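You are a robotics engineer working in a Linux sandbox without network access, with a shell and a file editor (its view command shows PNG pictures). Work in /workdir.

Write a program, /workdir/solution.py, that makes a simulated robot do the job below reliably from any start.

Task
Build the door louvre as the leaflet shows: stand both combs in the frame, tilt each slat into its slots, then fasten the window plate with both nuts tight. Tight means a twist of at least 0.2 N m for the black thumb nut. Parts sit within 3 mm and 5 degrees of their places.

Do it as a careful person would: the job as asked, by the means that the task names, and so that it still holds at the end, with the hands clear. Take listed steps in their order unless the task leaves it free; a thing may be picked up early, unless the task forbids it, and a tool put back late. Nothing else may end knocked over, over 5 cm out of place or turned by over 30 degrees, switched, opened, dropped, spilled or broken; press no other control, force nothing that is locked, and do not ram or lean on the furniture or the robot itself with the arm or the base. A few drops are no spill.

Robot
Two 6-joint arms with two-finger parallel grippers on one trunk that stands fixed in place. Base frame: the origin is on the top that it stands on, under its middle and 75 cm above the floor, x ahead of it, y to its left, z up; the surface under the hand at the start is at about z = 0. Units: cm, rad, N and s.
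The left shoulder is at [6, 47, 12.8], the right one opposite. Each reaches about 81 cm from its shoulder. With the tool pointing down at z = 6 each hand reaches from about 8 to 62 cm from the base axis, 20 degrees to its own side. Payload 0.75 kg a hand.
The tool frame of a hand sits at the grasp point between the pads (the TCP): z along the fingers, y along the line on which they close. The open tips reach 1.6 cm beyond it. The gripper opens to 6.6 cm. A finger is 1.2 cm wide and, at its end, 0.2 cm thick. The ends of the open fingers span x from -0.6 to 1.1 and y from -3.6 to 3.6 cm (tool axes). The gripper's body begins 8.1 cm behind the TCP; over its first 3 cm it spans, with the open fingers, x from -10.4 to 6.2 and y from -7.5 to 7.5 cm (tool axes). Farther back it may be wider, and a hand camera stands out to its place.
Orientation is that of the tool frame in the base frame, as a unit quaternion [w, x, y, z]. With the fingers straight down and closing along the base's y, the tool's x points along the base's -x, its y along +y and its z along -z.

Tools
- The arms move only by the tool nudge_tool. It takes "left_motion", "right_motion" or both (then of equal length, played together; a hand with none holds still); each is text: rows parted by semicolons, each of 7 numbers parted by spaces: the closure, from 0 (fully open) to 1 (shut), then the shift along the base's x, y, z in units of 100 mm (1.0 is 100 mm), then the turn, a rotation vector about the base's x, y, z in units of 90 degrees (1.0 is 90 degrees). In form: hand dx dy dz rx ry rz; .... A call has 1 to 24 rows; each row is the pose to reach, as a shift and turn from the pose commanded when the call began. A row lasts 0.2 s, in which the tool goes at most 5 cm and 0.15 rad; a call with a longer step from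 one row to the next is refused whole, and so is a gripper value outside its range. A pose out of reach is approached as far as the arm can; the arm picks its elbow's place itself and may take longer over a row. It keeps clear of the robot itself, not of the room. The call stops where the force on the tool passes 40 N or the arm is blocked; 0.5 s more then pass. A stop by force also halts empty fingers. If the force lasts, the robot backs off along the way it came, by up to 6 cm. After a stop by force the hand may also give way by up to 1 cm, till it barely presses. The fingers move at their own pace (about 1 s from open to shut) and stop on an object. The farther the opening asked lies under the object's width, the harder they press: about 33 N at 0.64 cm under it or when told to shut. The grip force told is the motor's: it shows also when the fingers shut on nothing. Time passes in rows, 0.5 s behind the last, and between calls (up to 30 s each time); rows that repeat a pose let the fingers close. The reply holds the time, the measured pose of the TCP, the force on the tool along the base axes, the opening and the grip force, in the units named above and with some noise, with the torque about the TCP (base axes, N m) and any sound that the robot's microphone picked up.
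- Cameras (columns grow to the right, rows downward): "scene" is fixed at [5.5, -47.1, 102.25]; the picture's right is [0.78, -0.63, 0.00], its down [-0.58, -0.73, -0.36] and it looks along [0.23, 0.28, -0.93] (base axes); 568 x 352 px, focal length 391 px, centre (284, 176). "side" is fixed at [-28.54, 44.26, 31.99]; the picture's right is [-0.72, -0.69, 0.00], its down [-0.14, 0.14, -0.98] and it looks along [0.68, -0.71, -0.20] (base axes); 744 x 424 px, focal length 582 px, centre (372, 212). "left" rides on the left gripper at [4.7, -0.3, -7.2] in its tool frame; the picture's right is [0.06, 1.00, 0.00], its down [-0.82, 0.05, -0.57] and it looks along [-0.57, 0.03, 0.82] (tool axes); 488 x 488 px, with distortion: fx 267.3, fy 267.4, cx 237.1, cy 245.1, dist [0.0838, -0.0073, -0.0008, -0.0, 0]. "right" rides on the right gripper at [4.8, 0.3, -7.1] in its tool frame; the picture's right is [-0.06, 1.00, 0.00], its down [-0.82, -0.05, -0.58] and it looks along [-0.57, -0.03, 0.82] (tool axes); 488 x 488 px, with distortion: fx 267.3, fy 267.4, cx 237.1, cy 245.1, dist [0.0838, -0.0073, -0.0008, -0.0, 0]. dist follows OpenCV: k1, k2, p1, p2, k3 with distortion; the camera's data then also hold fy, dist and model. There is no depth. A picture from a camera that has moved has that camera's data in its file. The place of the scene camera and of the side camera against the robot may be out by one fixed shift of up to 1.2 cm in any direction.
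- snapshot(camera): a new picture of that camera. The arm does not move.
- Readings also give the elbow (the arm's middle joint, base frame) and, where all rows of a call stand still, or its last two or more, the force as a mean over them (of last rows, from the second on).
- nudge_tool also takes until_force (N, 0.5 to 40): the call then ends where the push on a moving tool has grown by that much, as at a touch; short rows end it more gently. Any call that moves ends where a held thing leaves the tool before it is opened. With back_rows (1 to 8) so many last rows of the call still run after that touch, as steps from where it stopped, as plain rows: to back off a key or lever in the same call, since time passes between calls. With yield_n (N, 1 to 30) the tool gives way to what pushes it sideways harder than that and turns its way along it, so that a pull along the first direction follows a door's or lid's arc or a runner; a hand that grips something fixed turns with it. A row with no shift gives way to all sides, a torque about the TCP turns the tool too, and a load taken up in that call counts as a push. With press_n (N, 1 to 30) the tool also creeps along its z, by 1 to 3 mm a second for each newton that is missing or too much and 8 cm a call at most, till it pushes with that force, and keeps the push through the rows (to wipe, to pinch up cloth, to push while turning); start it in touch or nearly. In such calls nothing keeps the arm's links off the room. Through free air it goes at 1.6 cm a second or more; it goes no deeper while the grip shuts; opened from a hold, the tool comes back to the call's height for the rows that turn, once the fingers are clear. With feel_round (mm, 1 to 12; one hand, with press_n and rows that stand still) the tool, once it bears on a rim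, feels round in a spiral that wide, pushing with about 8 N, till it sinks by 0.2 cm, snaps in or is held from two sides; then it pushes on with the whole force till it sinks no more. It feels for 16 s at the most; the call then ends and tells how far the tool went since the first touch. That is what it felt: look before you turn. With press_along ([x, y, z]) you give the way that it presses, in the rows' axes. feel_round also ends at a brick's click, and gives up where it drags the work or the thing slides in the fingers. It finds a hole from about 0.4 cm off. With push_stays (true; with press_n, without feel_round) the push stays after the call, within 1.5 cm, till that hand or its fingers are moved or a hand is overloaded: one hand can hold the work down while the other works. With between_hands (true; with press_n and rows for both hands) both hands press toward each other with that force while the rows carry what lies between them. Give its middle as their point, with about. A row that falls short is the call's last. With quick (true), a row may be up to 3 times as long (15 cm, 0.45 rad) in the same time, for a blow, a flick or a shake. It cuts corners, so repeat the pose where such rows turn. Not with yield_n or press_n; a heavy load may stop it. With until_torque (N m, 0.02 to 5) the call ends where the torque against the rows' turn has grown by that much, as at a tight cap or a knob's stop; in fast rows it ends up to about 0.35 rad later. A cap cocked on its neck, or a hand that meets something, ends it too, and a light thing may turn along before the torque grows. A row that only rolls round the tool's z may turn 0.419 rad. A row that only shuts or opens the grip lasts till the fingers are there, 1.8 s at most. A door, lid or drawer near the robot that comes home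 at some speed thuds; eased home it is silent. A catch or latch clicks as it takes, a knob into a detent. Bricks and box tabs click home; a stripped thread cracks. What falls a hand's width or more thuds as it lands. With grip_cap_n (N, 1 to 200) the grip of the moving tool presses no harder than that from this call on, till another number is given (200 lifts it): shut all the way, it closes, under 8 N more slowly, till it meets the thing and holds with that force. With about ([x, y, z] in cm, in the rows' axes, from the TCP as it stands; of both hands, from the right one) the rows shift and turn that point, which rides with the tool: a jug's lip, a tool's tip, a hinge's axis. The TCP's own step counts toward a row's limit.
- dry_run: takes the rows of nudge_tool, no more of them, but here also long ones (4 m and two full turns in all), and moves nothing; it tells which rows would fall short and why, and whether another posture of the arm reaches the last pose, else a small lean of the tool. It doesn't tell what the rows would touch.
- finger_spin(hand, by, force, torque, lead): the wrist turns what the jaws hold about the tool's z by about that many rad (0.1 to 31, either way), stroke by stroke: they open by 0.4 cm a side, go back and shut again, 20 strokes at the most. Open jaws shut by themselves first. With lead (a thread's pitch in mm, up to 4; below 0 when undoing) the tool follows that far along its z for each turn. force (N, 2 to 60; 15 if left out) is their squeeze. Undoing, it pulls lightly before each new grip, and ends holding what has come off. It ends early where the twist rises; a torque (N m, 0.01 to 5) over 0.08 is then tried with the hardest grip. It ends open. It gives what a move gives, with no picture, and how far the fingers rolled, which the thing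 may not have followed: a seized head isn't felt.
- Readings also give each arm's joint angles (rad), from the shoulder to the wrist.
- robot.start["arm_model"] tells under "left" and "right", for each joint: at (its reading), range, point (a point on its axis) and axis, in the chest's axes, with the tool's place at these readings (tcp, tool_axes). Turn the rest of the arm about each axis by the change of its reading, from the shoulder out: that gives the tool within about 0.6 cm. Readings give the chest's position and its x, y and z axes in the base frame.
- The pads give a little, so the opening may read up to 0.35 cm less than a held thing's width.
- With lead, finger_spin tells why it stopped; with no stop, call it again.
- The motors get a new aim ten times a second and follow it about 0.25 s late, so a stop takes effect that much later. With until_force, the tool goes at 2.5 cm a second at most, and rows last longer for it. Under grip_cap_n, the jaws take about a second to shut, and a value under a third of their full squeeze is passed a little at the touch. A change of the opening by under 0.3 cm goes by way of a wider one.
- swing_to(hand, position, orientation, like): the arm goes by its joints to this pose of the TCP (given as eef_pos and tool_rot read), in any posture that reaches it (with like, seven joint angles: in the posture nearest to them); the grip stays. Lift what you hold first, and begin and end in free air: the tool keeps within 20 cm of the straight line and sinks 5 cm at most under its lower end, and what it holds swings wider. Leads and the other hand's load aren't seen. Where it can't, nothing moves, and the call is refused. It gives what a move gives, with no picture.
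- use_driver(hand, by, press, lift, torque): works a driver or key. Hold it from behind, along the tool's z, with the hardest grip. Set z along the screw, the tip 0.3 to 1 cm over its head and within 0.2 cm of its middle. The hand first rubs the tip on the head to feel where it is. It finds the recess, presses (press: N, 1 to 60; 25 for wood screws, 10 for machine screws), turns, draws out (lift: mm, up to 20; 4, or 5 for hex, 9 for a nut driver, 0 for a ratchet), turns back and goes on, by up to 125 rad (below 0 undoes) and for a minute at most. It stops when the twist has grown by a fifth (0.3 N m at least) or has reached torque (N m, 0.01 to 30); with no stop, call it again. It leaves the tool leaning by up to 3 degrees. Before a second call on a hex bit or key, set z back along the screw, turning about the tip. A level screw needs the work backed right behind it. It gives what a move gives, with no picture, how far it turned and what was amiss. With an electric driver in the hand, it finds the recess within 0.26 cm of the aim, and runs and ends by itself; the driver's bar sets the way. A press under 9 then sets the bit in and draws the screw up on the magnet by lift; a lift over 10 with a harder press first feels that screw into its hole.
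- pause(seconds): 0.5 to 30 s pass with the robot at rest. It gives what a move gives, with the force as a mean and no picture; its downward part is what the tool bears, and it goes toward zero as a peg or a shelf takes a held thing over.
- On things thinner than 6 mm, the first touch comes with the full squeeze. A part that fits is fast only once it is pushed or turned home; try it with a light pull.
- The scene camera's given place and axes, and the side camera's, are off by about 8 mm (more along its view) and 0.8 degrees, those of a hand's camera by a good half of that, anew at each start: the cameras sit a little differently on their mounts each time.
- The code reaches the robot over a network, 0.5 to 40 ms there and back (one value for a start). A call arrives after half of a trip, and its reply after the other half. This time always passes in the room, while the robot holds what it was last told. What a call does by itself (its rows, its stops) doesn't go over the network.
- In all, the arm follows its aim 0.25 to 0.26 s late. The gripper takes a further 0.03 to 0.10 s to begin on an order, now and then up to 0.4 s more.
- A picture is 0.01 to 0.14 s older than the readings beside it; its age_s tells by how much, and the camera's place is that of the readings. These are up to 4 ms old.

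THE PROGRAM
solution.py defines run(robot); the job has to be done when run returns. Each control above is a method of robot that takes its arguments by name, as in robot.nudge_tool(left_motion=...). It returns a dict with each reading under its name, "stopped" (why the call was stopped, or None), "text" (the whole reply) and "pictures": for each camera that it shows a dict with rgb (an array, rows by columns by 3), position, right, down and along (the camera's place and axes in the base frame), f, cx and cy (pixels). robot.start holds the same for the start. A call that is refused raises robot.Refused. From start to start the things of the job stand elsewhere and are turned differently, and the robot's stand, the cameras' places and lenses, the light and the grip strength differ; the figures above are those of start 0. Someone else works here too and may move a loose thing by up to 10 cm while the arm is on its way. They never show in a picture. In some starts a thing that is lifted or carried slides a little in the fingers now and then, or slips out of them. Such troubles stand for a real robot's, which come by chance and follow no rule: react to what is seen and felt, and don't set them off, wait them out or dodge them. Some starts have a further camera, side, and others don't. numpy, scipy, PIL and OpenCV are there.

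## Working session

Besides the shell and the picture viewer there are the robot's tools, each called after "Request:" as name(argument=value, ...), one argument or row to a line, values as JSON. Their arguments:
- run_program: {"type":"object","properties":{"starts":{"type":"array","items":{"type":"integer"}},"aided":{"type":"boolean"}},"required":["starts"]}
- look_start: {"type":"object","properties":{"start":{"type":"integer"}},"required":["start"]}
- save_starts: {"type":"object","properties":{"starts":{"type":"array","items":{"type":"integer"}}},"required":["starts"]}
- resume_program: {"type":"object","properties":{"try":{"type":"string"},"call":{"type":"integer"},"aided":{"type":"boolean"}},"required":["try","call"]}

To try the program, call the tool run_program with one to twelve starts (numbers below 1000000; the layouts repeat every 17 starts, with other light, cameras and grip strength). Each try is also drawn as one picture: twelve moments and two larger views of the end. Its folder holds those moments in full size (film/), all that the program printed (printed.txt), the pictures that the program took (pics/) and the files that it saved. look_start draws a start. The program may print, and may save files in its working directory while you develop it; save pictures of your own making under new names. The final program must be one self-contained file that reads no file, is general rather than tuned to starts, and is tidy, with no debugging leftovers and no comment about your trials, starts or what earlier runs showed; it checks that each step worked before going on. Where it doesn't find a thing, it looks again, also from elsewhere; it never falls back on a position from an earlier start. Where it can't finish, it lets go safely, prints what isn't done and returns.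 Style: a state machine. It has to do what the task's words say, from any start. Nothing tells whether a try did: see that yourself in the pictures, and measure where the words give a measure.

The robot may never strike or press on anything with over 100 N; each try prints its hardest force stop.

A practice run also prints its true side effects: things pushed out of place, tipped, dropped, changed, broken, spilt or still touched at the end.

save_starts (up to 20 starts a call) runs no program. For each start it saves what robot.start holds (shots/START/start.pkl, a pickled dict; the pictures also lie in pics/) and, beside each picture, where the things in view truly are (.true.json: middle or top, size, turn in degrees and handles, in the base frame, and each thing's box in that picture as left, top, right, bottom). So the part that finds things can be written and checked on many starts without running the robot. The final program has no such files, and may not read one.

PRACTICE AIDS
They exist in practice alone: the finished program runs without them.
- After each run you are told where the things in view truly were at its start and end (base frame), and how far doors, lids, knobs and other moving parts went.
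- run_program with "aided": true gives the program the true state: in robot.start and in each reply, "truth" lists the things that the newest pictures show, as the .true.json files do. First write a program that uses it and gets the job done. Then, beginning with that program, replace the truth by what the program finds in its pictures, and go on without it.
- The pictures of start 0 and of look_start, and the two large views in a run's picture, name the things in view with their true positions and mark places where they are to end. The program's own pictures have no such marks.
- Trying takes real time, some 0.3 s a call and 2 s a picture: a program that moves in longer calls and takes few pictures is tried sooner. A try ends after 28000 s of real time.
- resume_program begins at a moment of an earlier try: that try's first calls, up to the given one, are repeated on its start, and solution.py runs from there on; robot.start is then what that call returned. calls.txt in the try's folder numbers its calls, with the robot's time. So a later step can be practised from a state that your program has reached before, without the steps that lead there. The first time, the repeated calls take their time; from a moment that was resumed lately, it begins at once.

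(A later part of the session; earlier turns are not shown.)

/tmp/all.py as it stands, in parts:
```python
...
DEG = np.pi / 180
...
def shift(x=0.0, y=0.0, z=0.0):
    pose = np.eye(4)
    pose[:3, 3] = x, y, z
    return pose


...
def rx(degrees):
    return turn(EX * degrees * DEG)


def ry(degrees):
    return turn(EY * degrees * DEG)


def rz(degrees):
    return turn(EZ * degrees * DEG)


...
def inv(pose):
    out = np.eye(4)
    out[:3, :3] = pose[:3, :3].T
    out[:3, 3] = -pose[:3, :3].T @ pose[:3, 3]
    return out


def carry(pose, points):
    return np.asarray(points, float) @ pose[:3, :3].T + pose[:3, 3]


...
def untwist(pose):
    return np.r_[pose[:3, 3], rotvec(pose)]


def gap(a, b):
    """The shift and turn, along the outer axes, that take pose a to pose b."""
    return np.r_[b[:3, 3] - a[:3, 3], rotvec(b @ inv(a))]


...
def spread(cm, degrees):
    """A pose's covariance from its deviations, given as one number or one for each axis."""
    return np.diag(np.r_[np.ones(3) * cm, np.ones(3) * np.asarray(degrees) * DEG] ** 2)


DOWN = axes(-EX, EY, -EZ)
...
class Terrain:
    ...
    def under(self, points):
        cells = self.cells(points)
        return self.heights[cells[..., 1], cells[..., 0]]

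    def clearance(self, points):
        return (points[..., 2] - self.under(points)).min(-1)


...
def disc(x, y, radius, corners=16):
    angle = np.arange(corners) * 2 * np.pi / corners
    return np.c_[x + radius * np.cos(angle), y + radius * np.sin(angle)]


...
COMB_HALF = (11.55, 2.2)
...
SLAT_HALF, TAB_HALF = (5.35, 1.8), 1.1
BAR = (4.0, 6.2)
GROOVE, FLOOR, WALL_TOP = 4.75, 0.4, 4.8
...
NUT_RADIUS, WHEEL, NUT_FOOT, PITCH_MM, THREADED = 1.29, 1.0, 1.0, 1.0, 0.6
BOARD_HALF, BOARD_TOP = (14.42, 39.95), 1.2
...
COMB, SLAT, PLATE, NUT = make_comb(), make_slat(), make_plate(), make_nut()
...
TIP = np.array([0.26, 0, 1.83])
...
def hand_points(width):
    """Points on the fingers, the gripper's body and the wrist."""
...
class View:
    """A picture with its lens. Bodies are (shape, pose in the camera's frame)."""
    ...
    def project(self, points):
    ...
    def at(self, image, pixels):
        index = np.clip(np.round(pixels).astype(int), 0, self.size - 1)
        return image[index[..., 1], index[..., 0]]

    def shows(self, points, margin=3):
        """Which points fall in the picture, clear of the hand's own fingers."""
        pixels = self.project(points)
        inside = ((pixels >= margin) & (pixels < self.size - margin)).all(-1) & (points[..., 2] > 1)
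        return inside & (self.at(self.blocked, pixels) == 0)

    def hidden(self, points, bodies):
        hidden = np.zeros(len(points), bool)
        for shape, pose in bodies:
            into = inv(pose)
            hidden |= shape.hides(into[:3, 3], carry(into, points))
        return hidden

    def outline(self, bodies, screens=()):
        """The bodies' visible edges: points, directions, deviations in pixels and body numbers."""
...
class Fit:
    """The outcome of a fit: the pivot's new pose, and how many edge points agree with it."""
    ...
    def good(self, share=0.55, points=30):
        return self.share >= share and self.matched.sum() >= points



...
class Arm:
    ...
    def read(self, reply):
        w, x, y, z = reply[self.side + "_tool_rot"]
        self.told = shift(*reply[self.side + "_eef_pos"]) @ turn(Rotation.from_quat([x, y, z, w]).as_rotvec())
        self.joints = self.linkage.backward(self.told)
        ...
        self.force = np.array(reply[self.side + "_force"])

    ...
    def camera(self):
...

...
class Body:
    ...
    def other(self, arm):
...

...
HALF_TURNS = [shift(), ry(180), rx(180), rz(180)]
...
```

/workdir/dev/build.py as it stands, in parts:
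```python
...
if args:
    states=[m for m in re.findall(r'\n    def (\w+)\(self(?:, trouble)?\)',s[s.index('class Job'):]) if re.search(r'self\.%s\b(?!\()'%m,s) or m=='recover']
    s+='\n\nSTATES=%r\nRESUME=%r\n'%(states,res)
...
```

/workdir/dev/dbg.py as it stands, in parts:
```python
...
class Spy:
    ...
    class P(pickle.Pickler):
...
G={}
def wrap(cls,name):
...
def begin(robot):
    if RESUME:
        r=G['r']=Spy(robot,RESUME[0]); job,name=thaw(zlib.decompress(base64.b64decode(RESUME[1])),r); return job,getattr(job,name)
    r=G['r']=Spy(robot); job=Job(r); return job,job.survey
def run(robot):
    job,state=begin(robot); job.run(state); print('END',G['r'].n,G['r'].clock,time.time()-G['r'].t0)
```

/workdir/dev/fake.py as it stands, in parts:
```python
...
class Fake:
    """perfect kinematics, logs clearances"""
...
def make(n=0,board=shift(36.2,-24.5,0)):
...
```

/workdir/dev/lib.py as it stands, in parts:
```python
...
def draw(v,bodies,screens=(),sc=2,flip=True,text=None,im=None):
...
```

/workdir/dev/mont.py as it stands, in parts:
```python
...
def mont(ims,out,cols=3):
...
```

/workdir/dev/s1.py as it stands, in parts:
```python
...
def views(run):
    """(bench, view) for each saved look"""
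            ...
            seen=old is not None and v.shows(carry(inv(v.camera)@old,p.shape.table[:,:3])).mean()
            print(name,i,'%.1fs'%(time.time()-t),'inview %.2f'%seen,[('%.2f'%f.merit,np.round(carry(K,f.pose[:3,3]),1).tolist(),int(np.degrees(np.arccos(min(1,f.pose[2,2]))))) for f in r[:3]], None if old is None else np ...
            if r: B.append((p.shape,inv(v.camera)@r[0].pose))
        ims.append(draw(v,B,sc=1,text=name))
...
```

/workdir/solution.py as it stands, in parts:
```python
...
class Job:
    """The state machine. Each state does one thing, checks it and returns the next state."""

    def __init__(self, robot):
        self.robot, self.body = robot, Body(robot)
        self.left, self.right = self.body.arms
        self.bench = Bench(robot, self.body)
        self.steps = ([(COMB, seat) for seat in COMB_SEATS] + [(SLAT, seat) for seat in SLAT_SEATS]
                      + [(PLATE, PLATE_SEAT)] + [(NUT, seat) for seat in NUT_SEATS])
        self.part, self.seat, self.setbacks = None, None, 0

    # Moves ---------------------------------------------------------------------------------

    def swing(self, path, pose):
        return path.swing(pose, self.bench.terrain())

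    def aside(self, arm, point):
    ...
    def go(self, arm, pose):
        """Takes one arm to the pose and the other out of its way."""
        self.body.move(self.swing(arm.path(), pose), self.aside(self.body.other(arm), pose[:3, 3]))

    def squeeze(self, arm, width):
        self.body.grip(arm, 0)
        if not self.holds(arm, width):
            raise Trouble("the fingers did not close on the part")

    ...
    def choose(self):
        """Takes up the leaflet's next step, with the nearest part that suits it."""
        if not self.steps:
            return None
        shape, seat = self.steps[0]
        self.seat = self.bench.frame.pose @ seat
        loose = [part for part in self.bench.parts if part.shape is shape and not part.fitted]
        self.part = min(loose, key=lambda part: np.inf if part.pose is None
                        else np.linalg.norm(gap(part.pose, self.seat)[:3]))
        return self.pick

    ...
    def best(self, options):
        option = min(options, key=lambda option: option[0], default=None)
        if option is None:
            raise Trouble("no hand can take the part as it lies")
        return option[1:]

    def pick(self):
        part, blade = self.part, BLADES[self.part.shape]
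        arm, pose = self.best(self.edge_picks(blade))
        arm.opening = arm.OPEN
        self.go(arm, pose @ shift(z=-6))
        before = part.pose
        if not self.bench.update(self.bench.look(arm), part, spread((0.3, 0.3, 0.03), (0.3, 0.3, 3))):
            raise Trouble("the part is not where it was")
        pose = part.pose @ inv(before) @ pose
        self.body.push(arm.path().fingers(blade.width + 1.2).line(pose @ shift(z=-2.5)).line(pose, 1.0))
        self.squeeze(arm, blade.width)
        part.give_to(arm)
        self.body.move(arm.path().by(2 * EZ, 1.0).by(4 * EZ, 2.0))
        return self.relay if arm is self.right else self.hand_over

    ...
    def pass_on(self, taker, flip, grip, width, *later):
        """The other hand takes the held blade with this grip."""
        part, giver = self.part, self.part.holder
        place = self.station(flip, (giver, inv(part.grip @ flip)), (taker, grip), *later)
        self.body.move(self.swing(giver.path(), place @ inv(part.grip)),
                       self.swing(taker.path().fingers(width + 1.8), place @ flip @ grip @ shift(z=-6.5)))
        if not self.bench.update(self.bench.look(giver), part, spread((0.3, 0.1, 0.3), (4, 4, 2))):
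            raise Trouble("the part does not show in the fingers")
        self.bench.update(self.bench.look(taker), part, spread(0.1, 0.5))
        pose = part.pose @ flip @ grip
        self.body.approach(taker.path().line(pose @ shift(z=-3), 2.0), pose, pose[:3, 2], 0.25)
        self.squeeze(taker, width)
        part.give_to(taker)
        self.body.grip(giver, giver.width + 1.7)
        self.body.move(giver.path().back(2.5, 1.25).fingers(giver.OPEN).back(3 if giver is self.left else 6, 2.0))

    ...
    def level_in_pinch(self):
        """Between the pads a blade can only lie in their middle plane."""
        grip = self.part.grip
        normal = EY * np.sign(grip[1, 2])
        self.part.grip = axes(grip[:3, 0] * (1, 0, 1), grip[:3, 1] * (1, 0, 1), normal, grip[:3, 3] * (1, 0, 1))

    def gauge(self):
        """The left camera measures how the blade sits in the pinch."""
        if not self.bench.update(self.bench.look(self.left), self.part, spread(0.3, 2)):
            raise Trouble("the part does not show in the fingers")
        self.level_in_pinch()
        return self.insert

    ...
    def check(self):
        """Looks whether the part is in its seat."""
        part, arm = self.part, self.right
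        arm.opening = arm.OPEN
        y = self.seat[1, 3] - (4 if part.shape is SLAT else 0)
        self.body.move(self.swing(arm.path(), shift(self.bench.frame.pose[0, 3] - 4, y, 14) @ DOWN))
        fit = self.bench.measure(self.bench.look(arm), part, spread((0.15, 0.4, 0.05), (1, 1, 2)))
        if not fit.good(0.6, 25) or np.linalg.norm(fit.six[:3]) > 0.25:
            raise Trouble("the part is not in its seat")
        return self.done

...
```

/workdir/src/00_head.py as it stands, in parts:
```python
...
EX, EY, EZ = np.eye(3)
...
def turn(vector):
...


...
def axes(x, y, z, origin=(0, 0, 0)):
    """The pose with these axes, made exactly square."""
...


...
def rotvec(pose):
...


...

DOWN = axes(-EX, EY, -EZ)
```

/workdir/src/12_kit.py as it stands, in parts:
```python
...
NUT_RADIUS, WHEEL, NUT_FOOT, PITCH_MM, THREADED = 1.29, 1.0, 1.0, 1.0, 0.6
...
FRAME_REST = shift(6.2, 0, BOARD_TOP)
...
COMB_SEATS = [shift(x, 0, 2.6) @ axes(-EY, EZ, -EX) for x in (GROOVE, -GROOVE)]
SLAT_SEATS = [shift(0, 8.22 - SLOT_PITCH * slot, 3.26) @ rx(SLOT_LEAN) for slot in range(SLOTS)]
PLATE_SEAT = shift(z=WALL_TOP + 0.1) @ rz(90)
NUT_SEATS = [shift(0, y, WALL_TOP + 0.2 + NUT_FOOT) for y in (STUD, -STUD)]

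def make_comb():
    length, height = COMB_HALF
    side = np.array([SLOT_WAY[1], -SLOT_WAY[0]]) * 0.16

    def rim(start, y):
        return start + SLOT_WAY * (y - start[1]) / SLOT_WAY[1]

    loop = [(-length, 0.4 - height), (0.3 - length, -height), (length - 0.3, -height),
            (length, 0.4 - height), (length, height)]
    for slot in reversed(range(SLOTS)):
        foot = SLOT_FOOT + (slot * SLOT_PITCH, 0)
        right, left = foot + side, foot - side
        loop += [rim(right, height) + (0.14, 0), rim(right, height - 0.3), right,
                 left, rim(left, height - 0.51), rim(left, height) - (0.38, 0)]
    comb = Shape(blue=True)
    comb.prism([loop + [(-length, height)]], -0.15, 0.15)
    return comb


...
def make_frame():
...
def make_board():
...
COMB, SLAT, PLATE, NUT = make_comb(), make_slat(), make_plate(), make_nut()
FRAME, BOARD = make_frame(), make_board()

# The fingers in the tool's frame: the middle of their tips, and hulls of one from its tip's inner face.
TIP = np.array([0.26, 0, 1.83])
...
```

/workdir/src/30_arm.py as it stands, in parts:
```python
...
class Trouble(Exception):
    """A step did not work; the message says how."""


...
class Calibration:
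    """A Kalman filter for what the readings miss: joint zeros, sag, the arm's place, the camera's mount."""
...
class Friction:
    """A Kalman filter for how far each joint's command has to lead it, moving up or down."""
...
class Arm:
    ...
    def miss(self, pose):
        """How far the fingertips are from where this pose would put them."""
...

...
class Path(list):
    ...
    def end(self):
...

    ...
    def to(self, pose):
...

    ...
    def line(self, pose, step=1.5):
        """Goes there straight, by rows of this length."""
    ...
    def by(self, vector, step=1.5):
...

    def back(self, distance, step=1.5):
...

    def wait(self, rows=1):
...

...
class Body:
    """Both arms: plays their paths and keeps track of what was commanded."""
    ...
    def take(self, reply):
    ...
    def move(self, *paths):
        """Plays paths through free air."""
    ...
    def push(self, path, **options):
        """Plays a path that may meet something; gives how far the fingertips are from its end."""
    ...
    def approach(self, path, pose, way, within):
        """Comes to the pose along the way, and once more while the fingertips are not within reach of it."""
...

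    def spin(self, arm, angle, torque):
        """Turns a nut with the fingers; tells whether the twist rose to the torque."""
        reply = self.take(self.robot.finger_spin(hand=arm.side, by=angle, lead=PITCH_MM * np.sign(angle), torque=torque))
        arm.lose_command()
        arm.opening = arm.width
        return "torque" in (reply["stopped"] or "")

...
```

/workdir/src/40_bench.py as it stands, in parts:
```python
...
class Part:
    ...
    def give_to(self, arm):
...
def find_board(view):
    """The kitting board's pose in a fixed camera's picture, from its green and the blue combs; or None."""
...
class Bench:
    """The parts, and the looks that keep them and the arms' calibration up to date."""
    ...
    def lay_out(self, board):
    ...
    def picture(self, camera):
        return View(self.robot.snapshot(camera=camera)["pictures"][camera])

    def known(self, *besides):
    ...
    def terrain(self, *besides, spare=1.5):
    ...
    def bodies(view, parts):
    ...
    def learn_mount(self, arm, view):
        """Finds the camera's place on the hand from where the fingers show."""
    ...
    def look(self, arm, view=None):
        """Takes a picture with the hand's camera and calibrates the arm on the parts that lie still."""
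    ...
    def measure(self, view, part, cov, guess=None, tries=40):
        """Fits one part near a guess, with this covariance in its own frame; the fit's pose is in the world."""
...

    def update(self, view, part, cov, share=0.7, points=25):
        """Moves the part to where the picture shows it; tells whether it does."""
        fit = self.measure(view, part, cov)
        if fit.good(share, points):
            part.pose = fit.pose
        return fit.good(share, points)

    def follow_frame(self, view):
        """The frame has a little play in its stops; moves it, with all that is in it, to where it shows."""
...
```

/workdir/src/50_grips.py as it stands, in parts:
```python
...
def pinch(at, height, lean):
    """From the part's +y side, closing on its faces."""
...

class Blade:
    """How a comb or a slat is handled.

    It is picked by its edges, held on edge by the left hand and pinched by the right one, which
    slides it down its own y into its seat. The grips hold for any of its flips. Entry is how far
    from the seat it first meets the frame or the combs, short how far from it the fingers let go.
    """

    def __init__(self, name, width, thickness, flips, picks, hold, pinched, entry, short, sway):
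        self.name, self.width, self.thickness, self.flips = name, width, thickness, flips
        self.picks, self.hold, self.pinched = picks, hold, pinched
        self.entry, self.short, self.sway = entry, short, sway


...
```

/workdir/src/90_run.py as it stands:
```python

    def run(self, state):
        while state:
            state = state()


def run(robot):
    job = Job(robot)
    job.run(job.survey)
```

```bash
cd /workdir/src; cat > 45_search.py <<'E'


class Finder:
    """Finds a loose part in a hand camera's picture, wherever and however it has come to lie."""

    CELL, LEVELS = 0.2, (0.0, BOARD_TOP, 2.7, BOARD_TOP + WALL_TOP + 0.1)
    NUT_TILTS = [rz(yaw) @ rx(tilt) for tilt in (25, 55, 90, 135) for yaw in range(0, 360, 45)]

    def __init__(self, bench, view, part):
        self.bench, self.view, self.part, self.nut = bench, view, part, part.shape is NUT
        self.logs = np.log(view.soft + 20 * view.light)
        self.terrain = bench.terrain(part, spare=0)
        self.coloured = view.is_blue if part.shape.blue else ~(view.is_green | view.is_blue)
        self.unexplained = 1 - view.blocked
        if self.nut:
            self.coloured = self.coloured & (view.soft.mean(2) < 105 * view.light)
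        else:
            for pixel in view.project(view.outline(bench.bodies(view, bench.known(part)))[:, :3]):
                cv2.circle(self.unexplained, np.round(pixel).astype(int).tolist(), 3, 0, -1)

    def dark_spots(self, pixels, shown):
        dark = (self.view.at(self.coloured, pixels) & shown).astype(np.float32)
        inner, outer = (cv2.GaussianBlur(dark, (0, 0), size / self.CELL) for size in (0.7, 1.8))
        yield shift(), (inner - outer) / 2

    def outlines(self, pixels, shown):
        """Correlates the edges' directions, as doubled angles, with those of the part's upper face."""
        plan = cv2.remap(self.logs, pixels.astype(np.float32), None, cv2.INTER_LINEAR)
        plan = plan - 0.7 * plan.mean(2, keepdims=True)
        slope = (cv2.Sobel(plan, cv2.CV_32F, 1, 0) + 1j * cv2.Sobel(plan, cv2.CV_32F, 0, 1)) ** 2
        field = shown * -slope.sum(2) / (np.abs(slope).sum(2) + 0.1)
        real, imaginary = (cv2.GaussianBlur(half.astype(np.float32), (0, 0), 1.0) for half in (field.real, field.imag))
        face = self.part.shape.table[self.part.shape.table[:, 8] > 0.5]
        for yaw in range(0, 180, 4):
            place, along = (np.exp(1j * yaw * DEG) * (face[:, i] + 1j * face[:, i + 1]) for i in (0, 3))
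            kernel = np.zeros((141, 141), complex)
            cells = np.round(np.array([place.imag, place.real]) / self.CELL).astype(int) + 70
            kernel[tuple(cells)] = along ** 2 * (1 + 2 * np.abs(face[:, 4])) / len(face)
            yield rz(yaw), cv2.filter2D(real, -1, kernel.real) + cv2.filter2D(imaginary, -1, kernel.imag)

    def guesses(self, count):
        """The likeliest places on the levels that a part can lie on, as (level, pose)."""
        view, board, found, best = self.view, self.bench.board.pose, [], []
        for level in self.LEVELS:
            grid = np.meshgrid(np.arange(-30, 22, self.CELL), np.arange(-52, 52, self.CELL), level + 0.2 + 0.8 * self.nut)
            ground = carry(board, np.stack(grid, -1)[:, :, 0])
            points, heights = carry(inv(view.camera), ground), self.terrain.under(ground)
            pixels = view.project(points)
            borne = cv2.dilate((np.abs(heights - level) < 0.5).astype(np.uint8), np.ones((5 if self.nut else 45,) * 2)) > 0
            borne &= (heights < level + 1.6) & (np.linalg.norm(points, axis=2) < 40)
            borne &= grid[0][:, :, 0] < BOARD_HALF[0] + 6 * self.nut
            shown = view.shows(points) & (view.at(self.unexplained, pixels) > 0)
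            for attitude, score in (self.dark_spots if self.nut else self.outlines)(pixels, shown):
                score = (score * borne).astype(np.float32)
                peaks = (score >= cv2.dilate(score, np.ones((11, 11), np.uint8))) & (score > 0.1)
                found += [(value, level, shift(*point - board[:3, 3]) @ board @ attitude)
                          for value, point in zip(score[peaks], ground[peaks])]
        for _, level, pose in sorted(found, key=lambda guess: -guess[0]):
            if len(best) < count and all(np.linalg.norm(gap(pose, other) * (1, 1, 1, 4, 4, 4)) > 1.1 for _, other in best):
                best.append((level, pose))
        return best

    def trials(self, level, pose):
        """The poses to fit from, each with its covariance and a bonus for lying as things mostly do."""
        if not self.nut:
            for flip in HALF_TURNS if self.part.shape is COMB else HALF_TURNS[:1]:
                yield pose @ flip, spread((0.4, 0.4, 0.03), (0.3, 0.3, 3)), 0.04
                yield pose @ flip, spread((0.5, 0.5, 0.9), (14, 8, 4)), 0.0
            return
        eye = self.view.camera[:3, 3]
        for attitude in [shift(), rx(180)] + self.NUT_TILTS:
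            height = level - carry(attitude, NUT.table[:, :3])[:, 2].min()
            place = shift(*eye + (pose[:3, 3] - eye) * (height - eye[2]) / (pose[2, 3] - eye[2])) @ attitude
            if abs(attitude[2, 2]) > 0.99:
                yield place, spread((0.3, 0.3, 0.04), (0.5, 0.5, 0.01)), 0.04 + 0.02 * attitude[2, 2]
            else:
                yield place, spread(0.2, (12, 12, 0.01)), 0.0

    def stands_out(self, pose):
        """How well a part at this pose has its own colour, and another one round it, from 0 to 1."""
        view, shape = self.view, self.part.shape
        pose = inv(view.camera) @ pose
        pixels = view.project(carry(pose, shape.table[:, :3]))
        low, high = np.clip([pixels.min(0) - 6, pixels.max(0) + 7], 0, view.size).astype(int)
        window = slice(low[1], high[1]), slice(low[0], high[0])
        grid = np.stack(np.meshgrid(np.arange(low[0], high[0]), np.arange(low[1], high[1])), -1)
        rays = view.rays(grid)
        mask = view.hidden(rays * 200, [(shape, pose)]).reshape(grid.shape[:2]).astype(np.uint8)
        near = rays * (pose[:3, 2] @ pose[:3, 3] / (rays @ pose[:3, 2]))[:, None] if not self.nut else rays * pose[2, 3]
        seen = ~view.hidden(near * 0.97, self.bench.bodies(view, self.bench.known(self.part))).reshape(mask.shape)
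        seen &= view.blocked[window] == 0
        inside = (cv2.erode(mask, np.ones((3, 3))) > 0) & seen
        band = (cv2.dilate(mask, np.ones((9, 9))) > cv2.dilate(mask, np.ones((5, 5)))) & seen
        if not inside.any() or not band.any():
            return 0.0
        logs, weight = self.logs[window], inside.astype(np.float32)[..., None]
        own = cv2.GaussianBlur(logs * weight, (0, 0), 3) / (cv2.GaussianBlur(weight, (0, 0), 3)[..., None] + 1e-6)
        change = np.linalg.norm(logs - own - 0.6 * (logs - own).mean(2, keepdims=True), axis=2)
        return (self.coloured[window] & (change < 0.22))[inside].mean() * (change > 0.09)[band].mean()

    def find(self, count=5):
        """The poses at which such a part shows, best first, each as (merit, pose)."""
        bench, view, part, found = self.bench, self.view, self.part, []
        for level, guess in self.guesses(count):
            fits = []
            for pose, cov, bonus in self.trials(level, guess):
                fit = bench.measure(view, part, cov, pose, 20)
                if fit.good(0.5, 15):
                    fit = bench.measure(view, part, cov / 4, fit.pose, 0)
                    enough = max(fit.visible.sum(), 0.22 * len(part.shape.table))
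                    fits.append((fit.matched.sum() / enough + bonus, fit.pose))
            for share, pose in sorted(fits, key=lambda fit: -fit[0])[:2]:
                if all(np.linalg.norm(gap(pose, other.pose)[:3]) > 1.5 for other in bench.known(part) if other.shape is part.shape):
                    found.append((share + 0.5 * (self.stands_out(pose) - 1), pose, share))
        return sorted(found, key=lambda fit: -fit[0])
E
cd ../dev; python3 - <<'E'
s=open('s1.py').read()
s=s.replace("[('%.2f'%f.merit,np.round(carry(K,f.pose[:3,3]),1).tolist(),int(np.degrees(np.arccos(min(1,f.pose[2,2]))))) for f in r[:3]]","['%.2f/%.2f %s %d'%(m,sh,np.round(carry(K,P[:3,3]),1),np.degrees(np.arccos(min(1,P[2,2])))) for m,P,sh in r[:3]]").replace("r[0].pose","r[0][1]")
open('s1.py','w').write(s)
E
python3 s1.py
```

```text
v001r 2 4.0s inview 0.27 ['0.65/0.71 [ 33.7 -47.2   2.9] 0', '0.64/0.69 [ 32.4 -47.2   2.9] 0', '0.61/0.66 [ 31.9 -47.3   3.1] 4'] [ 36.2 -47.3   2.8]
v001r 3 4.2s inview 0.32 [] [ 25.  -24.5   2.8]
v001r 5 2.9s inview 1.00 ['1.04/1.04 [ 31.2 -24.5   2.9] 0', '1.00/1.00 [ 31.2 -24.5   2.9] 2', '1.00/1.00 [ 31.2 -24.5   2.9] 2'] [ 31.2 -24.5   2.8]
v001r 7 3.0s inview 0.49 ['1.04/1.04 [43.5 -6.6  2.9] 0', '1.04/1.04 [43.5 -6.6  2.9] 0', '1.00/1.00 [43.6 -6.5  2.8] 1'] [43.6 -6.5  2.8]
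v001r 14 3.7s inview 0.00 ['0.86/0.90 [ 30.3 -14.7   2.2] 0', '0.80/0.83 [ 30.3 -14.7   2.3] 1', '0.34/0.52 [ 47.2 -14.4   2.5] 112'] None
v005r 2 6.0s inview 0.54 ['0.92/0.95 [ 33.6 -47.2   2.9] 0', '0.90/0.93 [ 32.4 -47.2   2.9] 0', '0.89/0.91 [ 33.5 -47.1   2.9] 0'] [ 36.2 -47.3   2.8]
v005r 3 4.1s inview 0.00 ['0.07/0.57 [ 50.4 -25.7   1.4] 0', '0.06/0.56 [ 50.4 -24.4   1.4] 0', '0.02/0.52 [ 50.6 -25.5   1.3] 4'] [ 25.  -24.5   2.8]
v005r 5 3.4s inview 0.45 ['1.04/1.04 [ 31.2 -24.5   2.9] 0', '1.00/1.00 [ 31.2 -24.5   2.9] 0', '0.33/0.77 [ 34.5 -41.2   6.6] 12'] [ 31.2 -24.5   2.8]
v005r 7 2.8s inview 0.00 ['0.33/0.77 [ 34.5 -41.2   6.6] 12', '0.29/0.78 [ 36.  -47.6   4.4] 17', '0.28/0.73 [ 34.5 -41.8   6.1] 15'] [43.6 -6.5  2.8]
v005r 14 2.2s inview 0.00 ['0.59/0.71 [ 39.9 -56.3   2.7] 28', '0.58/0.74 [ 39.  -53.4   4.2] 32', '0.57/0.73 [ 32.1 -53.3   4.2] 33'] None
v007l 2 3.6s inview 0.75 [] [ 36.2 -47.3   2.8]
v007l 3 5.0s inview 1.00 ['0.98/0.98 [ 25.  -24.4   2.8] 0', '0.57/0.66 [ 25.  -22.5   3.1] 9', '0.37/0.74 [ 27.1 -24.5   2.9] 0'] [ 25.  -24.5   2.8]
v007l 5 2.8s inview 1.00 ['1.04/1.04 [ 31.1 -24.3   2.9] 0', '1.00/1.00 [ 31.2 -24.4   2.8] 1', '1.00/1.00 [ 31.1 -24.2   2.9] 0'] [ 31.2 -24.5   2.8]
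v007l 7 2.8s inview 1.00 ['0.94/1.00 [43.4 -6.5  2.9] 0', '0.94/1.00 [43.4 -6.5  2.9] 0', '0.90/0.95 [43.4 -6.4  2.9] 1'] [43.6 -6.5  2.8]
v007l 14 2.1s inview 0.00 ['0.90/0.91 [ 30.3 -14.7   2.2] 0', '0.85/0.86 [ 30.3 -14.7   2.3] 1', '0.38/0.49 [55.5 -6.9  1.2] 152'] None
v008r 2 3.1s inview 0.00 ['0.23/0.42 [ 48.3 -31.7  -0.8] 9'] [ 36.2 -47.3   2.8]
v008r 3 4.7s inview 0.00 ['0.15/0.61 [ 50.8 -13.3   6.4] 22', '0.14/0.61 [ 50.3 -12.6   6.3] 22', '0.13/0.58 [ 50.5 -11.1   6.5] 18'] [ 25.  -24.5   2.8]
v008r 5 3.5s inview 1.00 ['1.04/1.04 [ 31.2 -24.5   2.9] 0', '1.00/1.00 [ 31.2 -24.5   2.9] 0', '1.00/1.00 [ 31.2 -24.5   2.9] 0'] [ 31.2 -24.5   2.8]
v008r 7 3.6s inview 0.47 ['0.86/0.89 [ 38.9 -18.6   5.6] 37', '0.40/0.79 [ 50.3 -31.6   5.2] 3', '0.35/0.54 [ 38.6 -18.1   6.3] 0'] [43.6 -6.5  2.8]
v008r 14 3.2s inview 0.00 ['0.88/0.99 [ 30.3 -14.7   2.2] 0', '0.81/0.93 [ 30.3 -14.7   2.2] 0', '0.58/0.76 [42.  -5.3  3.9] 27'] None
v011r 2 5.5s inview 0.98 ['0.60/0.75 [ 39.9 -47.1   2.9] 0', '0.60/0.73 [ 32.6 -48.    2.3] 1', '0.58/0.73 [ 32.5 -47.1   2.9] 0'] [ 36.2 -47.3   2.8]
v011r 3 6.8s inview 0.46 ['0.98/0.98 [ 25.  -24.5   2.8] 0', '0.98/0.98 [ 25.  -20.2   2.8] 0', '0.90/0.93 [ 25.  -26.7   2.8] 0'] [ 25.  -24.5   2.8]
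v011r 5 3.9s inview 0.91 ['1.04/1.04 [ 31.2 -24.5   2.9] 0', '1.00/1.00 [ 31.2 -24.5   2.8] 1', '1.00/1.00 [ 31.2 -24.5   2.8] 1'] [ 31.2 -24.5   2.8]
v011r 7 4.0s inview 0.00 ['0.37/0.87 [ 36.2 -47.4   4.3] 13', '0.33/0.81 [ 36.2 -41.9   5.6] 12', '0.32/0.79 [ 36.3 -41.7   5.7] 12'] [43.6 -6.5  2.8]
v011r 14 3.0s inview 0.00 ['0.68/0.83 [ 39.8 -53.6   4. ] 27', '0.67/0.82 [ 32.6 -53.6   4. ] 27', '0.57/0.72 [ 39.8 -53.6   4. ] 25'] None
v013r 2 7.7s inview 0.55 ['0.98/0.98 [ 36.  -47.3   2.8] 0', '0.89/0.92 [ 31.5 -47.3   2.9] 0', '0.84/0.88 [ 31.5 -47.3   2.8] 0'] [ 36.2 -47.3   2.8]
v013r 3 3.3s inview 0.00 [] [ 25.  -24.5   2.8]
v013r 5 3.2s inview 0.00 [] [ 31.2 -24.5   2.8]
v013r 7 3.0s inview 0.00 [] [43.6 -6.5  2.8]
v013r 14 2.2s inview 0.00 ['0.55/0.71 [ 46.3 -37.3   2.6] 85', '0.39/0.43 [ 48.5 -36.8   2.5] 89', '0.35/0.49 [ 42.4 -37.4   2.5] 99'] None
```

```bash
cd /workdir/dev; cat > s2.py <<'E'
from s1 import *
ims=[]
for name,get in views('008_start3'):
    if name not in ('v011r','v005r'): continue
    b,v=get(); K=shift(36.2,-24.5)@inv(b.board.pose); p=b.parts[2]; old=p.pose; p.pose=None; F=Finder(b,v,p)
    for l,P in F.guesses(8): print(l,untwist(K@P))
    f=b.measure(v,p,spread((0.4, 0.4, 0.03), (0.3, 0.3, 3)),old); print(f.share,f.matched,F.stands_out(f.pose))
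    im=draw(v,[(p.shape,inv(v.camera)@f.pose)],sc=1.5,flip=False); ims.append(im)
mont(ims,'/workdir/v/a.png',2)
E
python3 s2.py
```

```text
2.7 [ 38.6 -47.3   2.9   0.    0.    0. ]
2.7 [ 39.8 -47.3   2.9   0.    0.    0. ]
2.7 [ 32.4 -47.3   2.9   0.    0.    0. ]
2.7 [ 33.6 -47.3   2.9   0.    0.    0. ]
2.7 [ 39.8  -47.5    2.9    0.     0.     3.07]
2.7 [ 38.6  -47.3    2.9    0.     0.     3.07]
1.2 [ 39.8 -49.1   1.4   0.    0.    0. ]
2.7 [ 41.8 -47.3   2.9   0.    0.    0. ]
0.975103734439834 [235.] 0.9995695221696083
2.7 [ 40.  -47.3   2.9   0.    0.    0. ]
2.7 [ 32.6 -47.3   2.9   0.    0.    0. ]
2.7 [ 33.8 -47.3   2.9   0.    0.    0. ]
2.7 [ 38.6 -47.3   2.9   0.    0.    0. ]
1.2 [ 38.2  -49.7    1.4    0.     0.     3.07]
2.7 [ 40.   -47.5    2.9    0.     0.     3.07]
1.2 [ 35.4 -49.3   1.4   0.    0.    0. ]
1.2 [ 32.8 -49.3   1.4   0.    0.    0. ]
0.9863636363636363 [434.] 0.9984375
```

View /workdir/v/a.png

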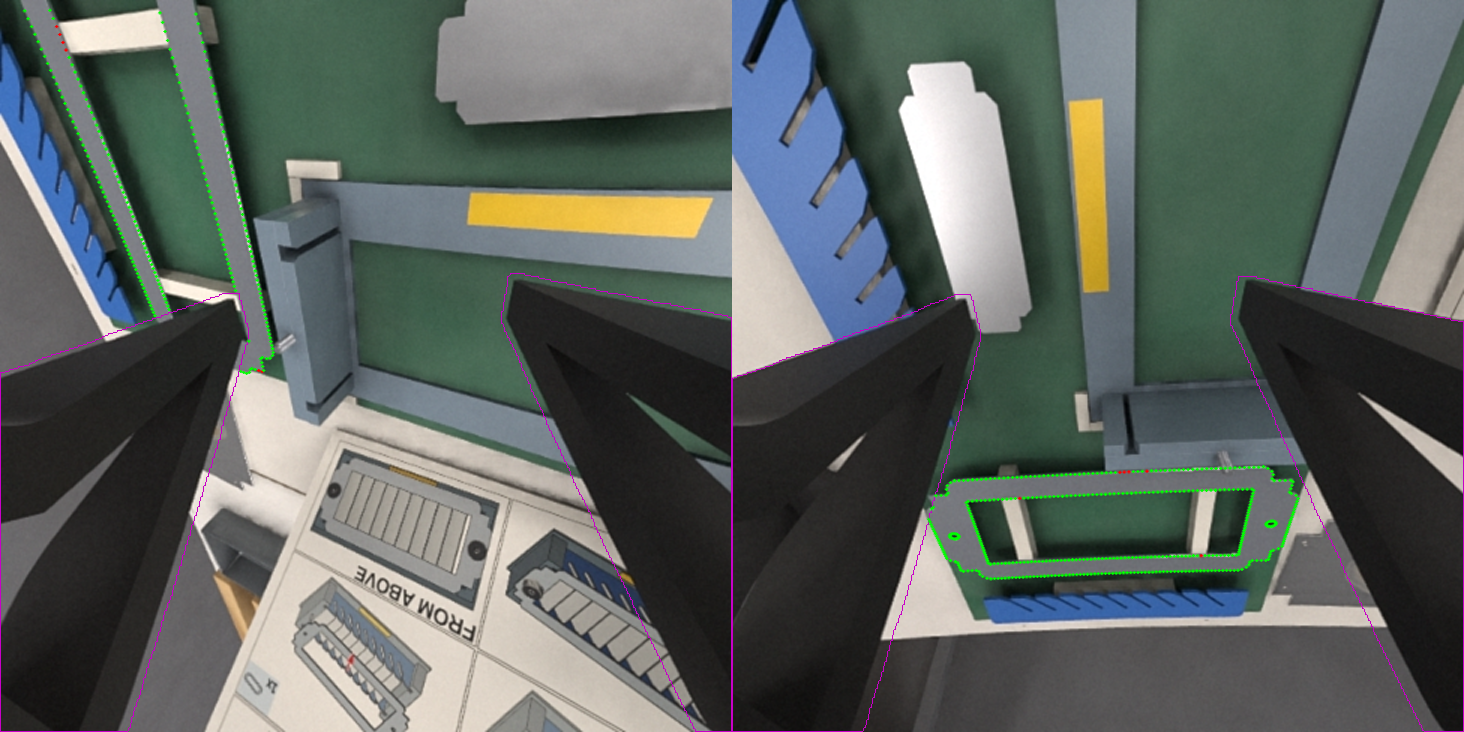

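```bash
cd /workdir/src; python3 - <<'E'
def sub(f,a,b):
    s=open(f).read(); assert s.count(a)==1,(f,a,s.count(a)); open(f,'w').write(s.replace(a,b))
sub('45_search.py','''            borne = cv2.dilate((np.abs(heights - level) < 0.5).astype(np.uint8), np.ones((5 if self.nut else 45,) * 2)) > 0
''','''            borne = cv2.dilate((np.abs(heights - level) < 0.5).astype(np.uint8), np.ones((span, span))) > 0
''')
sub('45_search.py','''        for level in self.LEVELS:
''','''        span = int(1.4 * self.part.shape.table[:, 0].max() / self.CELL)
        for level in self.LEVELS:
''')
sub('45_search.py','''    def find(self, count=5):
        """The poses at which such a part shows, best first, each as (merit, pose)."""''','''    def find(self):
        """The poses at which such a part shows, the likeliest first."""''')
sub('45_search.py','self.guesses(count):\n            fits','self.guesses(6):\n            fits')
sub('45_search.py','''                    found.append((share + 0.5 * (self.stands_out(pose) - 1), pose, share))
        return sorted(found, key=lambda fit: -fit[0])''','''                    found.append((share + 0.5 * (self.stands_out(pose) - 1), pose))
        self.merits = sorted(found, key=lambda fit: -fit[0])
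        return [pose for merit, pose in self.merits if merit > 0.73]''')
sub('50_grips.py',open('50_grips.py').read()[open('50_grips.py').read().index('class Blade'):],'''def wheel_grip(lean):
    """Across a nut's wheel, whose middle then lies on the tool's axis."""
    return ry(lean) @ shift(z=TIP[2] - 0.65) @ DOWN


class Blade:
    """How a comb or a slat is handled.

    It is picked by its edges, held on edge by the left hand and pinched by the right one, which
    slides it down its own y into its seat. The grips hold for any of its flips. Entry is how far
    from the seat it first meets the frame or the combs.
    """

    def __init__(self, thickness, flips, picks, hold, pinched, entry):
        self.thickness, self.flips, self.entry = thickness, flips, entry
        self.picks, self.hold, self.pinched = picks, hold, pinched


HALF_TURNS = [shift(), ry(180), rx(180), rz(180)]
BLADES = {COMB: Blade(0.3, HALF_TURNS[:2], (0.05, -2.1, -4.25), 4.35, pinch(0, 0.2, 0), 4.4),
          SLAT: Blade(0.2, HALF_TURNS, (-1.0, -3.0), 3.0, pinch(-1.7, 0.95, 15), 3.7)}
BAR_GRIP = shift(-0.4, np.mean(BAR))
NAMES = {COMB: "comb", SLAT: "slat", PLATE: "window plate", NUT: "thumb nut"}
WIDTHS = {COMB: 2 * COMB_HALF[1], SLAT: 2 * SLAT_HALF[1], PLATE: BAR[1] - BAR[0], NUT: 2 * NUT_RADIUS}


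def picks(part, side, terrain):
    """The ways in which a hand may take a part as it lies, as (cost, pose of the tool)."""
    shape, fingers = part.shape, hand_points(WIDTHS[part.shape] + 1.2)
    if shape is NUT:
        for yaw, lean in itertools.product(range(0, 360, 15), range(0, 181, 10)):
            pose = part.pose @ rz(yaw) @ wheel_grip(lean) if lean else None
            for pose, off in ((pose, lean), (part.pose @ rz(yaw) @ wheel_grip(-lean), lean)):
                pass
''')
E
```

```text
(no output)
```

```bash
cd /workdir/src; cat > 50_grips.py <<'E'


# ---------------------------------------------------------------------------------------------
# Grips: poses of the tool in a part's frame
# ---------------------------------------------------------------------------------------------

def edge_grip(at, depth=0.0, lean=0.0):
    """From the part's +z side, closing across its y, with the fingertips this far past its middle plane."""
    return shift(at) @ ry(lean) @ shift(z=-depth) @ DOWN @ shift(*-TIP)


def pinch(at, height, lean):
    """From the part's +y side, closing on its faces."""
    return shift(at, height) @ rz(lean) @ axes(-EX, -EZ, -EY) @ shift(*-TIP)


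def wheel_grip(depth=0.0, lean=0.0):
    """Across a nut's wheel, whose middle then lies on the tool's axis."""
    return ry(lean) @ shift(z=TIP[2] - depth) @ DOWN


class Blade:
    """How a comb or a slat is handled.

    It is picked by its edges, held on edge by the left hand and pinched by the right one, which
    slides it down its own y into its seat. The grips hold for any of its flips. Entry is how far
    from the seat it first meets the frame or the combs.
    """

    def __init__(self, thickness, picks, hold, pinched, entry):
        self.thickness, self.picks, self.hold, self.pinched, self.entry = thickness, picks, hold, pinched, entry
        self.held = rx(180) @ edge_grip(hold, 1.0)


BLADES = {COMB: Blade(0.3, (0.05, -2.1, -4.25), 4.35, pinch(0, 0.2, 0), 4.4),
          SLAT: Blade(0.2, (-1.0, -3.0), 3.0, pinch(-1.7, 0.95, 15), 3.7)}
BAR_GRIP = shift(0, np.mean(BAR)) @ edge_grip(-0.4)
FLIPS = {COMB: HALF_TURNS[:2], SLAT: HALF_TURNS, PLATE: HALF_TURNS}
WIDTHS = {COMB: 2 * COMB_HALF[1], SLAT: 2 * SLAT_HALF[1], PLATE: BAR[1] - BAR[0], NUT: 2 * NUT_RADIUS}
DEPTHS = {COMB: 1.0, SLAT: 1.0, PLATE: 0.5, NUT: 0.65}


def pick_grips(shape, side):
    """The grips with which a hand may pick a part up, as (cost, grip with the fingertips at its middle)."""
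    leans = (0, 12, -12, 24, -24)
    if shape is NUT:
        return [(abs(lean) / 15 + 3 * (side == "left"), rz(yaw) @ wheel_grip(0, lean))
                for yaw in range(0, 360, 15) for lean in range(-180, 180, 10)]
    if shape is PLATE:
        return [(0, flip @ BAR_GRIP) for flip in FLIPS[shape] if side == "right"]
    if side == "left":
        return [(abs(lean) / 60, flip @ rx(180) @ edge_grip(BLADES[shape].hold, 0, lean))
                for flip in FLIPS[shape] for lean in leans]
    return [(0.5 + abs(lean) / 60 + 0.1 * rank, flip @ edge_grip(at, 0, lean))
            for flip in FLIPS[shape] for rank, at in enumerate(BLADES[shape].picks) for lean in leans]
E
python3 - <<'E'
def sub(f,a,b):
    s=open(f).read(); assert s.count(a)==1,(f,a,s.count(a)); open(f,'w').write(s.replace(a,b))
sub('00_head.py','DOWN = axes(-EX, EY, -EZ)\n','DOWN = axes(-EX, EY, -EZ)\nHALF_TURNS = [shift(), ry(180), rx(180), rz(180)]\n')
sub('12_kit.py','FRAME, BOARD = make_frame(), make_board()\n','FRAME, BOARD = make_frame(), make_board()\nNAMES = {COMB: "comb", SLAT: "slat", PLATE: "window plate", NUT: "thumb nut"}\n')
sub('30_arm.py','''    """A step did not work; the message says how."""
''','''    """A step did not work. The message says how; the remedy is the state to go on with, if there is a special one."""

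    def __init__(self, message, remedy=None):
        super().__init__(message)
        self.remedy = remedy
''')
sub('40_bench.py','''    def update(self, view, part, cov, share=0.7, points=25):
        """Moves the part to where the picture shows it; tells whether it does."""
        fit = self.measure(view, part, cov)
''','''    def update(self, view, part, cov, share=0.7, points=25):
        """Moves the part to where the picture shows it; tells whether it does."""
        fit = self.measure(view, part, cov, tries=120)
''')
E
cat > 60_job.py <<'E'


# ---------------------------------------------------------------------------------------------
# The job
# ---------------------------------------------------------------------------------------------

class Job:
    """The state machine. Each state does one thing, checks it and returns the next state.

    locate > survey > choose > [search] > pick > ... > check > done > choose ... > finish
        comb, slat: [relay] > hand_over > gauge > stand or slot > slide_home
        plate:      lay
        nut:        [set_down > pick] > thread > tighten > check > regrip > tighten ...
    A state that fails raises Trouble, which leads to recover, and in the end to give_up.
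    """

    PATIENCE, TORQUE = 10, 0.35

    def __init__(self, robot):
        self.robot, self.body = robot, Body(robot)
        self.left, self.right = self.body.arms
        self.bench = Bench(robot, self.body)
        self.steps = ([(COMB, seat) for seat in COMB_SEATS] + [(SLAT, seat) for seat in SLAT_SEATS]
                      + [(PLATE, PLATE_SEAT)] + [(NUT, seat) for seat in NUT_SEATS])
        self.part, self.lost_at, self.mistakes = None, None, []
        self.setbacks, self.rounds, self.tight = 0, 0, False

    def run(self, state):
        while state and self.setbacks < self.PATIENCE + 3:
            try:
                state = state()
            except (Trouble, self.robot.Refused) as trouble:
                print("Setback in %s: %s" % (state.__name__, trouble))
                self.setbacks += 1
                remedy = getattr(trouble, "remedy", None) or self.recover
                state = remedy if self.setbacks < self.PATIENCE else self.give_up
        left = [NAMES[shape] for shape, _ in self.steps]
        print("Not done: " + ", ".join("%d x %s" % (left.count(name), name) for name in dict.fromkeys(left))
              if left else "The louvre is built and both nuts are tight.")

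    # What the states share -----------------------------------------------------------------

    @property
    def seat(self):
        return self.bench.frame.pose @ self.steps[0][1]

    @property
    def blade(self):
        return BLADES[self.part.shape]

    @staticmethod
    def best(options, lack):
        """The cheapest of (cost, ...) options."""
        option = min(options, key=lambda option: option[0], default=None)
        if option is None:
            raise Trouble(lack)
        return option[1:]

    def swing(self, path, pose):
        return path.swing(pose, self.bench.terrain())

    def aside(self, arm, y):
        """The path that takes an arm clear of work at this y."""
        y = max(20, y + 26) if arm is self.left else min(-30, y - 26)
        return self.swing(arm.path().fingers(arm.OPEN), shift(27, y, 18) @ DOWN)

    def go(self, arm, pose):
        """Takes one arm to the pose and the other out of its way."""
        path = arm.path() if arm.load else arm.path().fingers(arm.OPEN)
        self.body.move(self.swing(path, pose), self.aside(self.body.other(arm), pose[1, 3]))

    def squeeze(self, arm, width):
        self.body.grip(arm, 0)
        if not self.holds(arm, width):
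            raise Trouble("the fingers did not close on the part")
        self.part.give_to(arm)

    @staticmethod
    def holds(arm, width):
        return max(width - 0.45, 0.03) < arm.width < width + 0.2

    def sight(self, view, cov, share=0.7):
        """Measures how the part sits in the fingers."""
        if not self.bench.update(view, self.part, cov, share, 20):
            raise Trouble("the part does not show in the fingers")

    def flip_for(self, nominal):
        """The flip of the held part in which its grip is most like the nominal one."""
        return max(FLIPS[self.part.shape], key=lambda flip: np.trace((self.part.grip @ flip @ nominal)[:3, :3]))

    def lose(self, how):
        """Forgets where the part is, so that it will be searched for."""
        self.part.give_to(None)
        self.lost_at, self.part.pose = self.part.pose[:3, 3], None
        return Trouble(how)

    # States: finding things ----------------------------------------------------------------

    def locate(self):
        """Finds the kitting board; if need be with the hands out of the way, or from the side."""
        pictures = self.robot.start["pictures"]
        view = View(pictures["scene"])
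        if self.setbacks:
            self.body.move(*(self.swing(arm.path(), shift(30, y, 26) @ DOWN) for arm, y in zip(self.body.arms, (50, -72))))
            view = self.bench.picture("side" if "side" in pictures and self.setbacks % 3 == 0 else "scene")
        board = find_board(view)
        if board is None:
            raise Trouble("the kitting board does not show")
        self.bench.lay_out(board)
        return self.survey

    def survey(self):
        """Calibrates both arms on a round of looks at the board."""
        bench, arms = self.bench, self.body.arms
        mounted, looks = dict.fromkeys(arms, False), dict.fromkeys(arms, 0)
        for arm in arms:
            arm.calibration = Calibration(arm.linkage, arm.calibration.nominal_mount)
        for poses in (None, (shift(-6, 32, 12), shift(0, -2, 14) @ rx(-30)),
                      (shift(-9, 25, 14) @ rx(-45), shift(-2, -6, 14) @ rx(35)),
                      (shift(-6, 36, 14) @ rz(-40), shift(0, 0, 14) @ rz(-90))):
            if poses:
                self.body.move(*(self.swing(arm.path(), bench.board.pose @ pose @ DOWN) for arm, pose in zip(arms, poses)))
            for arm in arms:
                view = bench.picture(arm.side)
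                mounted[arm] = mounted[arm] or bench.learn_mount(arm, view)
                looks[arm] += bench.look(arm, view).calibrated
        if min(looks.values()) < 2:
            raise Trouble("the hand cameras do not show the kit where the fixed camera does")
        self.setbacks = 0
        return self.choose

    def choose(self):
        """Takes up the leaflet's next step, with the nearest part that suits it."""
        if not self.steps:
            return self.finish
        loose = [part for part in self.bench.parts if part.shape is self.steps[0][0] and not part.fitted]
        self.part = min(loose, key=lambda part: np.inf if part.pose is None else np.linalg.norm(gap(part.pose, self.seat)[:3]))
        self.lost_at = carry(self.bench.board.pose, (-15, 8, 0))
        return self.search if self.part.pose is None else self.pick

    def viewpoints(self, spot):
        """The ways for a hand's camera to look down on a spot, as (cost, arm, pose)."""
        for arm, yaw, lean in itertools.product(self.body.arms, (0, -35, 35), (15, 0, -15, -30, -45)):
            pose = shift(*spot[:2], 2) @ rz(yaw + 7 * self.setbacks) @ ry(lean) @ DOWN @ shift(z=-16)
            if arm.margin(pose) > 0.05:
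                yield (arm is self.left) + abs(yaw) / 50 + abs(lean) / 40 - 4 * min(arm.margin(pose), 0.3), arm, pose

    def find(self, view, near=None):
        """Takes the part to be the one that the picture shows, and notes the other nut if that shows too."""
        found = [pose for pose in Finder(self.bench, view, self.part).find()
                 if all(np.linalg.norm(pose[:3, 3] - mistake) > 1.5 for mistake in self.mistakes)]
        if not found:
            return False
        self.part.pose = min(found, key=lambda pose: near is not None and np.linalg.norm(pose[:3, 3] - near) > 2.5)
        for other in self.bench.parts:
            if other.shape is self.part.shape is NUT and other.pose is None:
                other.pose = next((pose for pose in found if np.linalg.norm(gap(pose, self.part.pose)[:3]) > 2), None)
        self.part.on_rest = False
        return True

    def search(self):
        """Looks for the part where it was last, then farther and farther from there."""
        spots = carry(self.bench.board.pose, list(itertools.product((-19, -4, 11), range(-44, 45, 22), (0,))))
        for spot in [self.lost_at, *sorted(spots, key=lambda spot: np.linalg.norm(spot - self.lost_at))]:
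            options = list(self.viewpoints(spot))
            if options:
                arm, pose = self.best(options, "")
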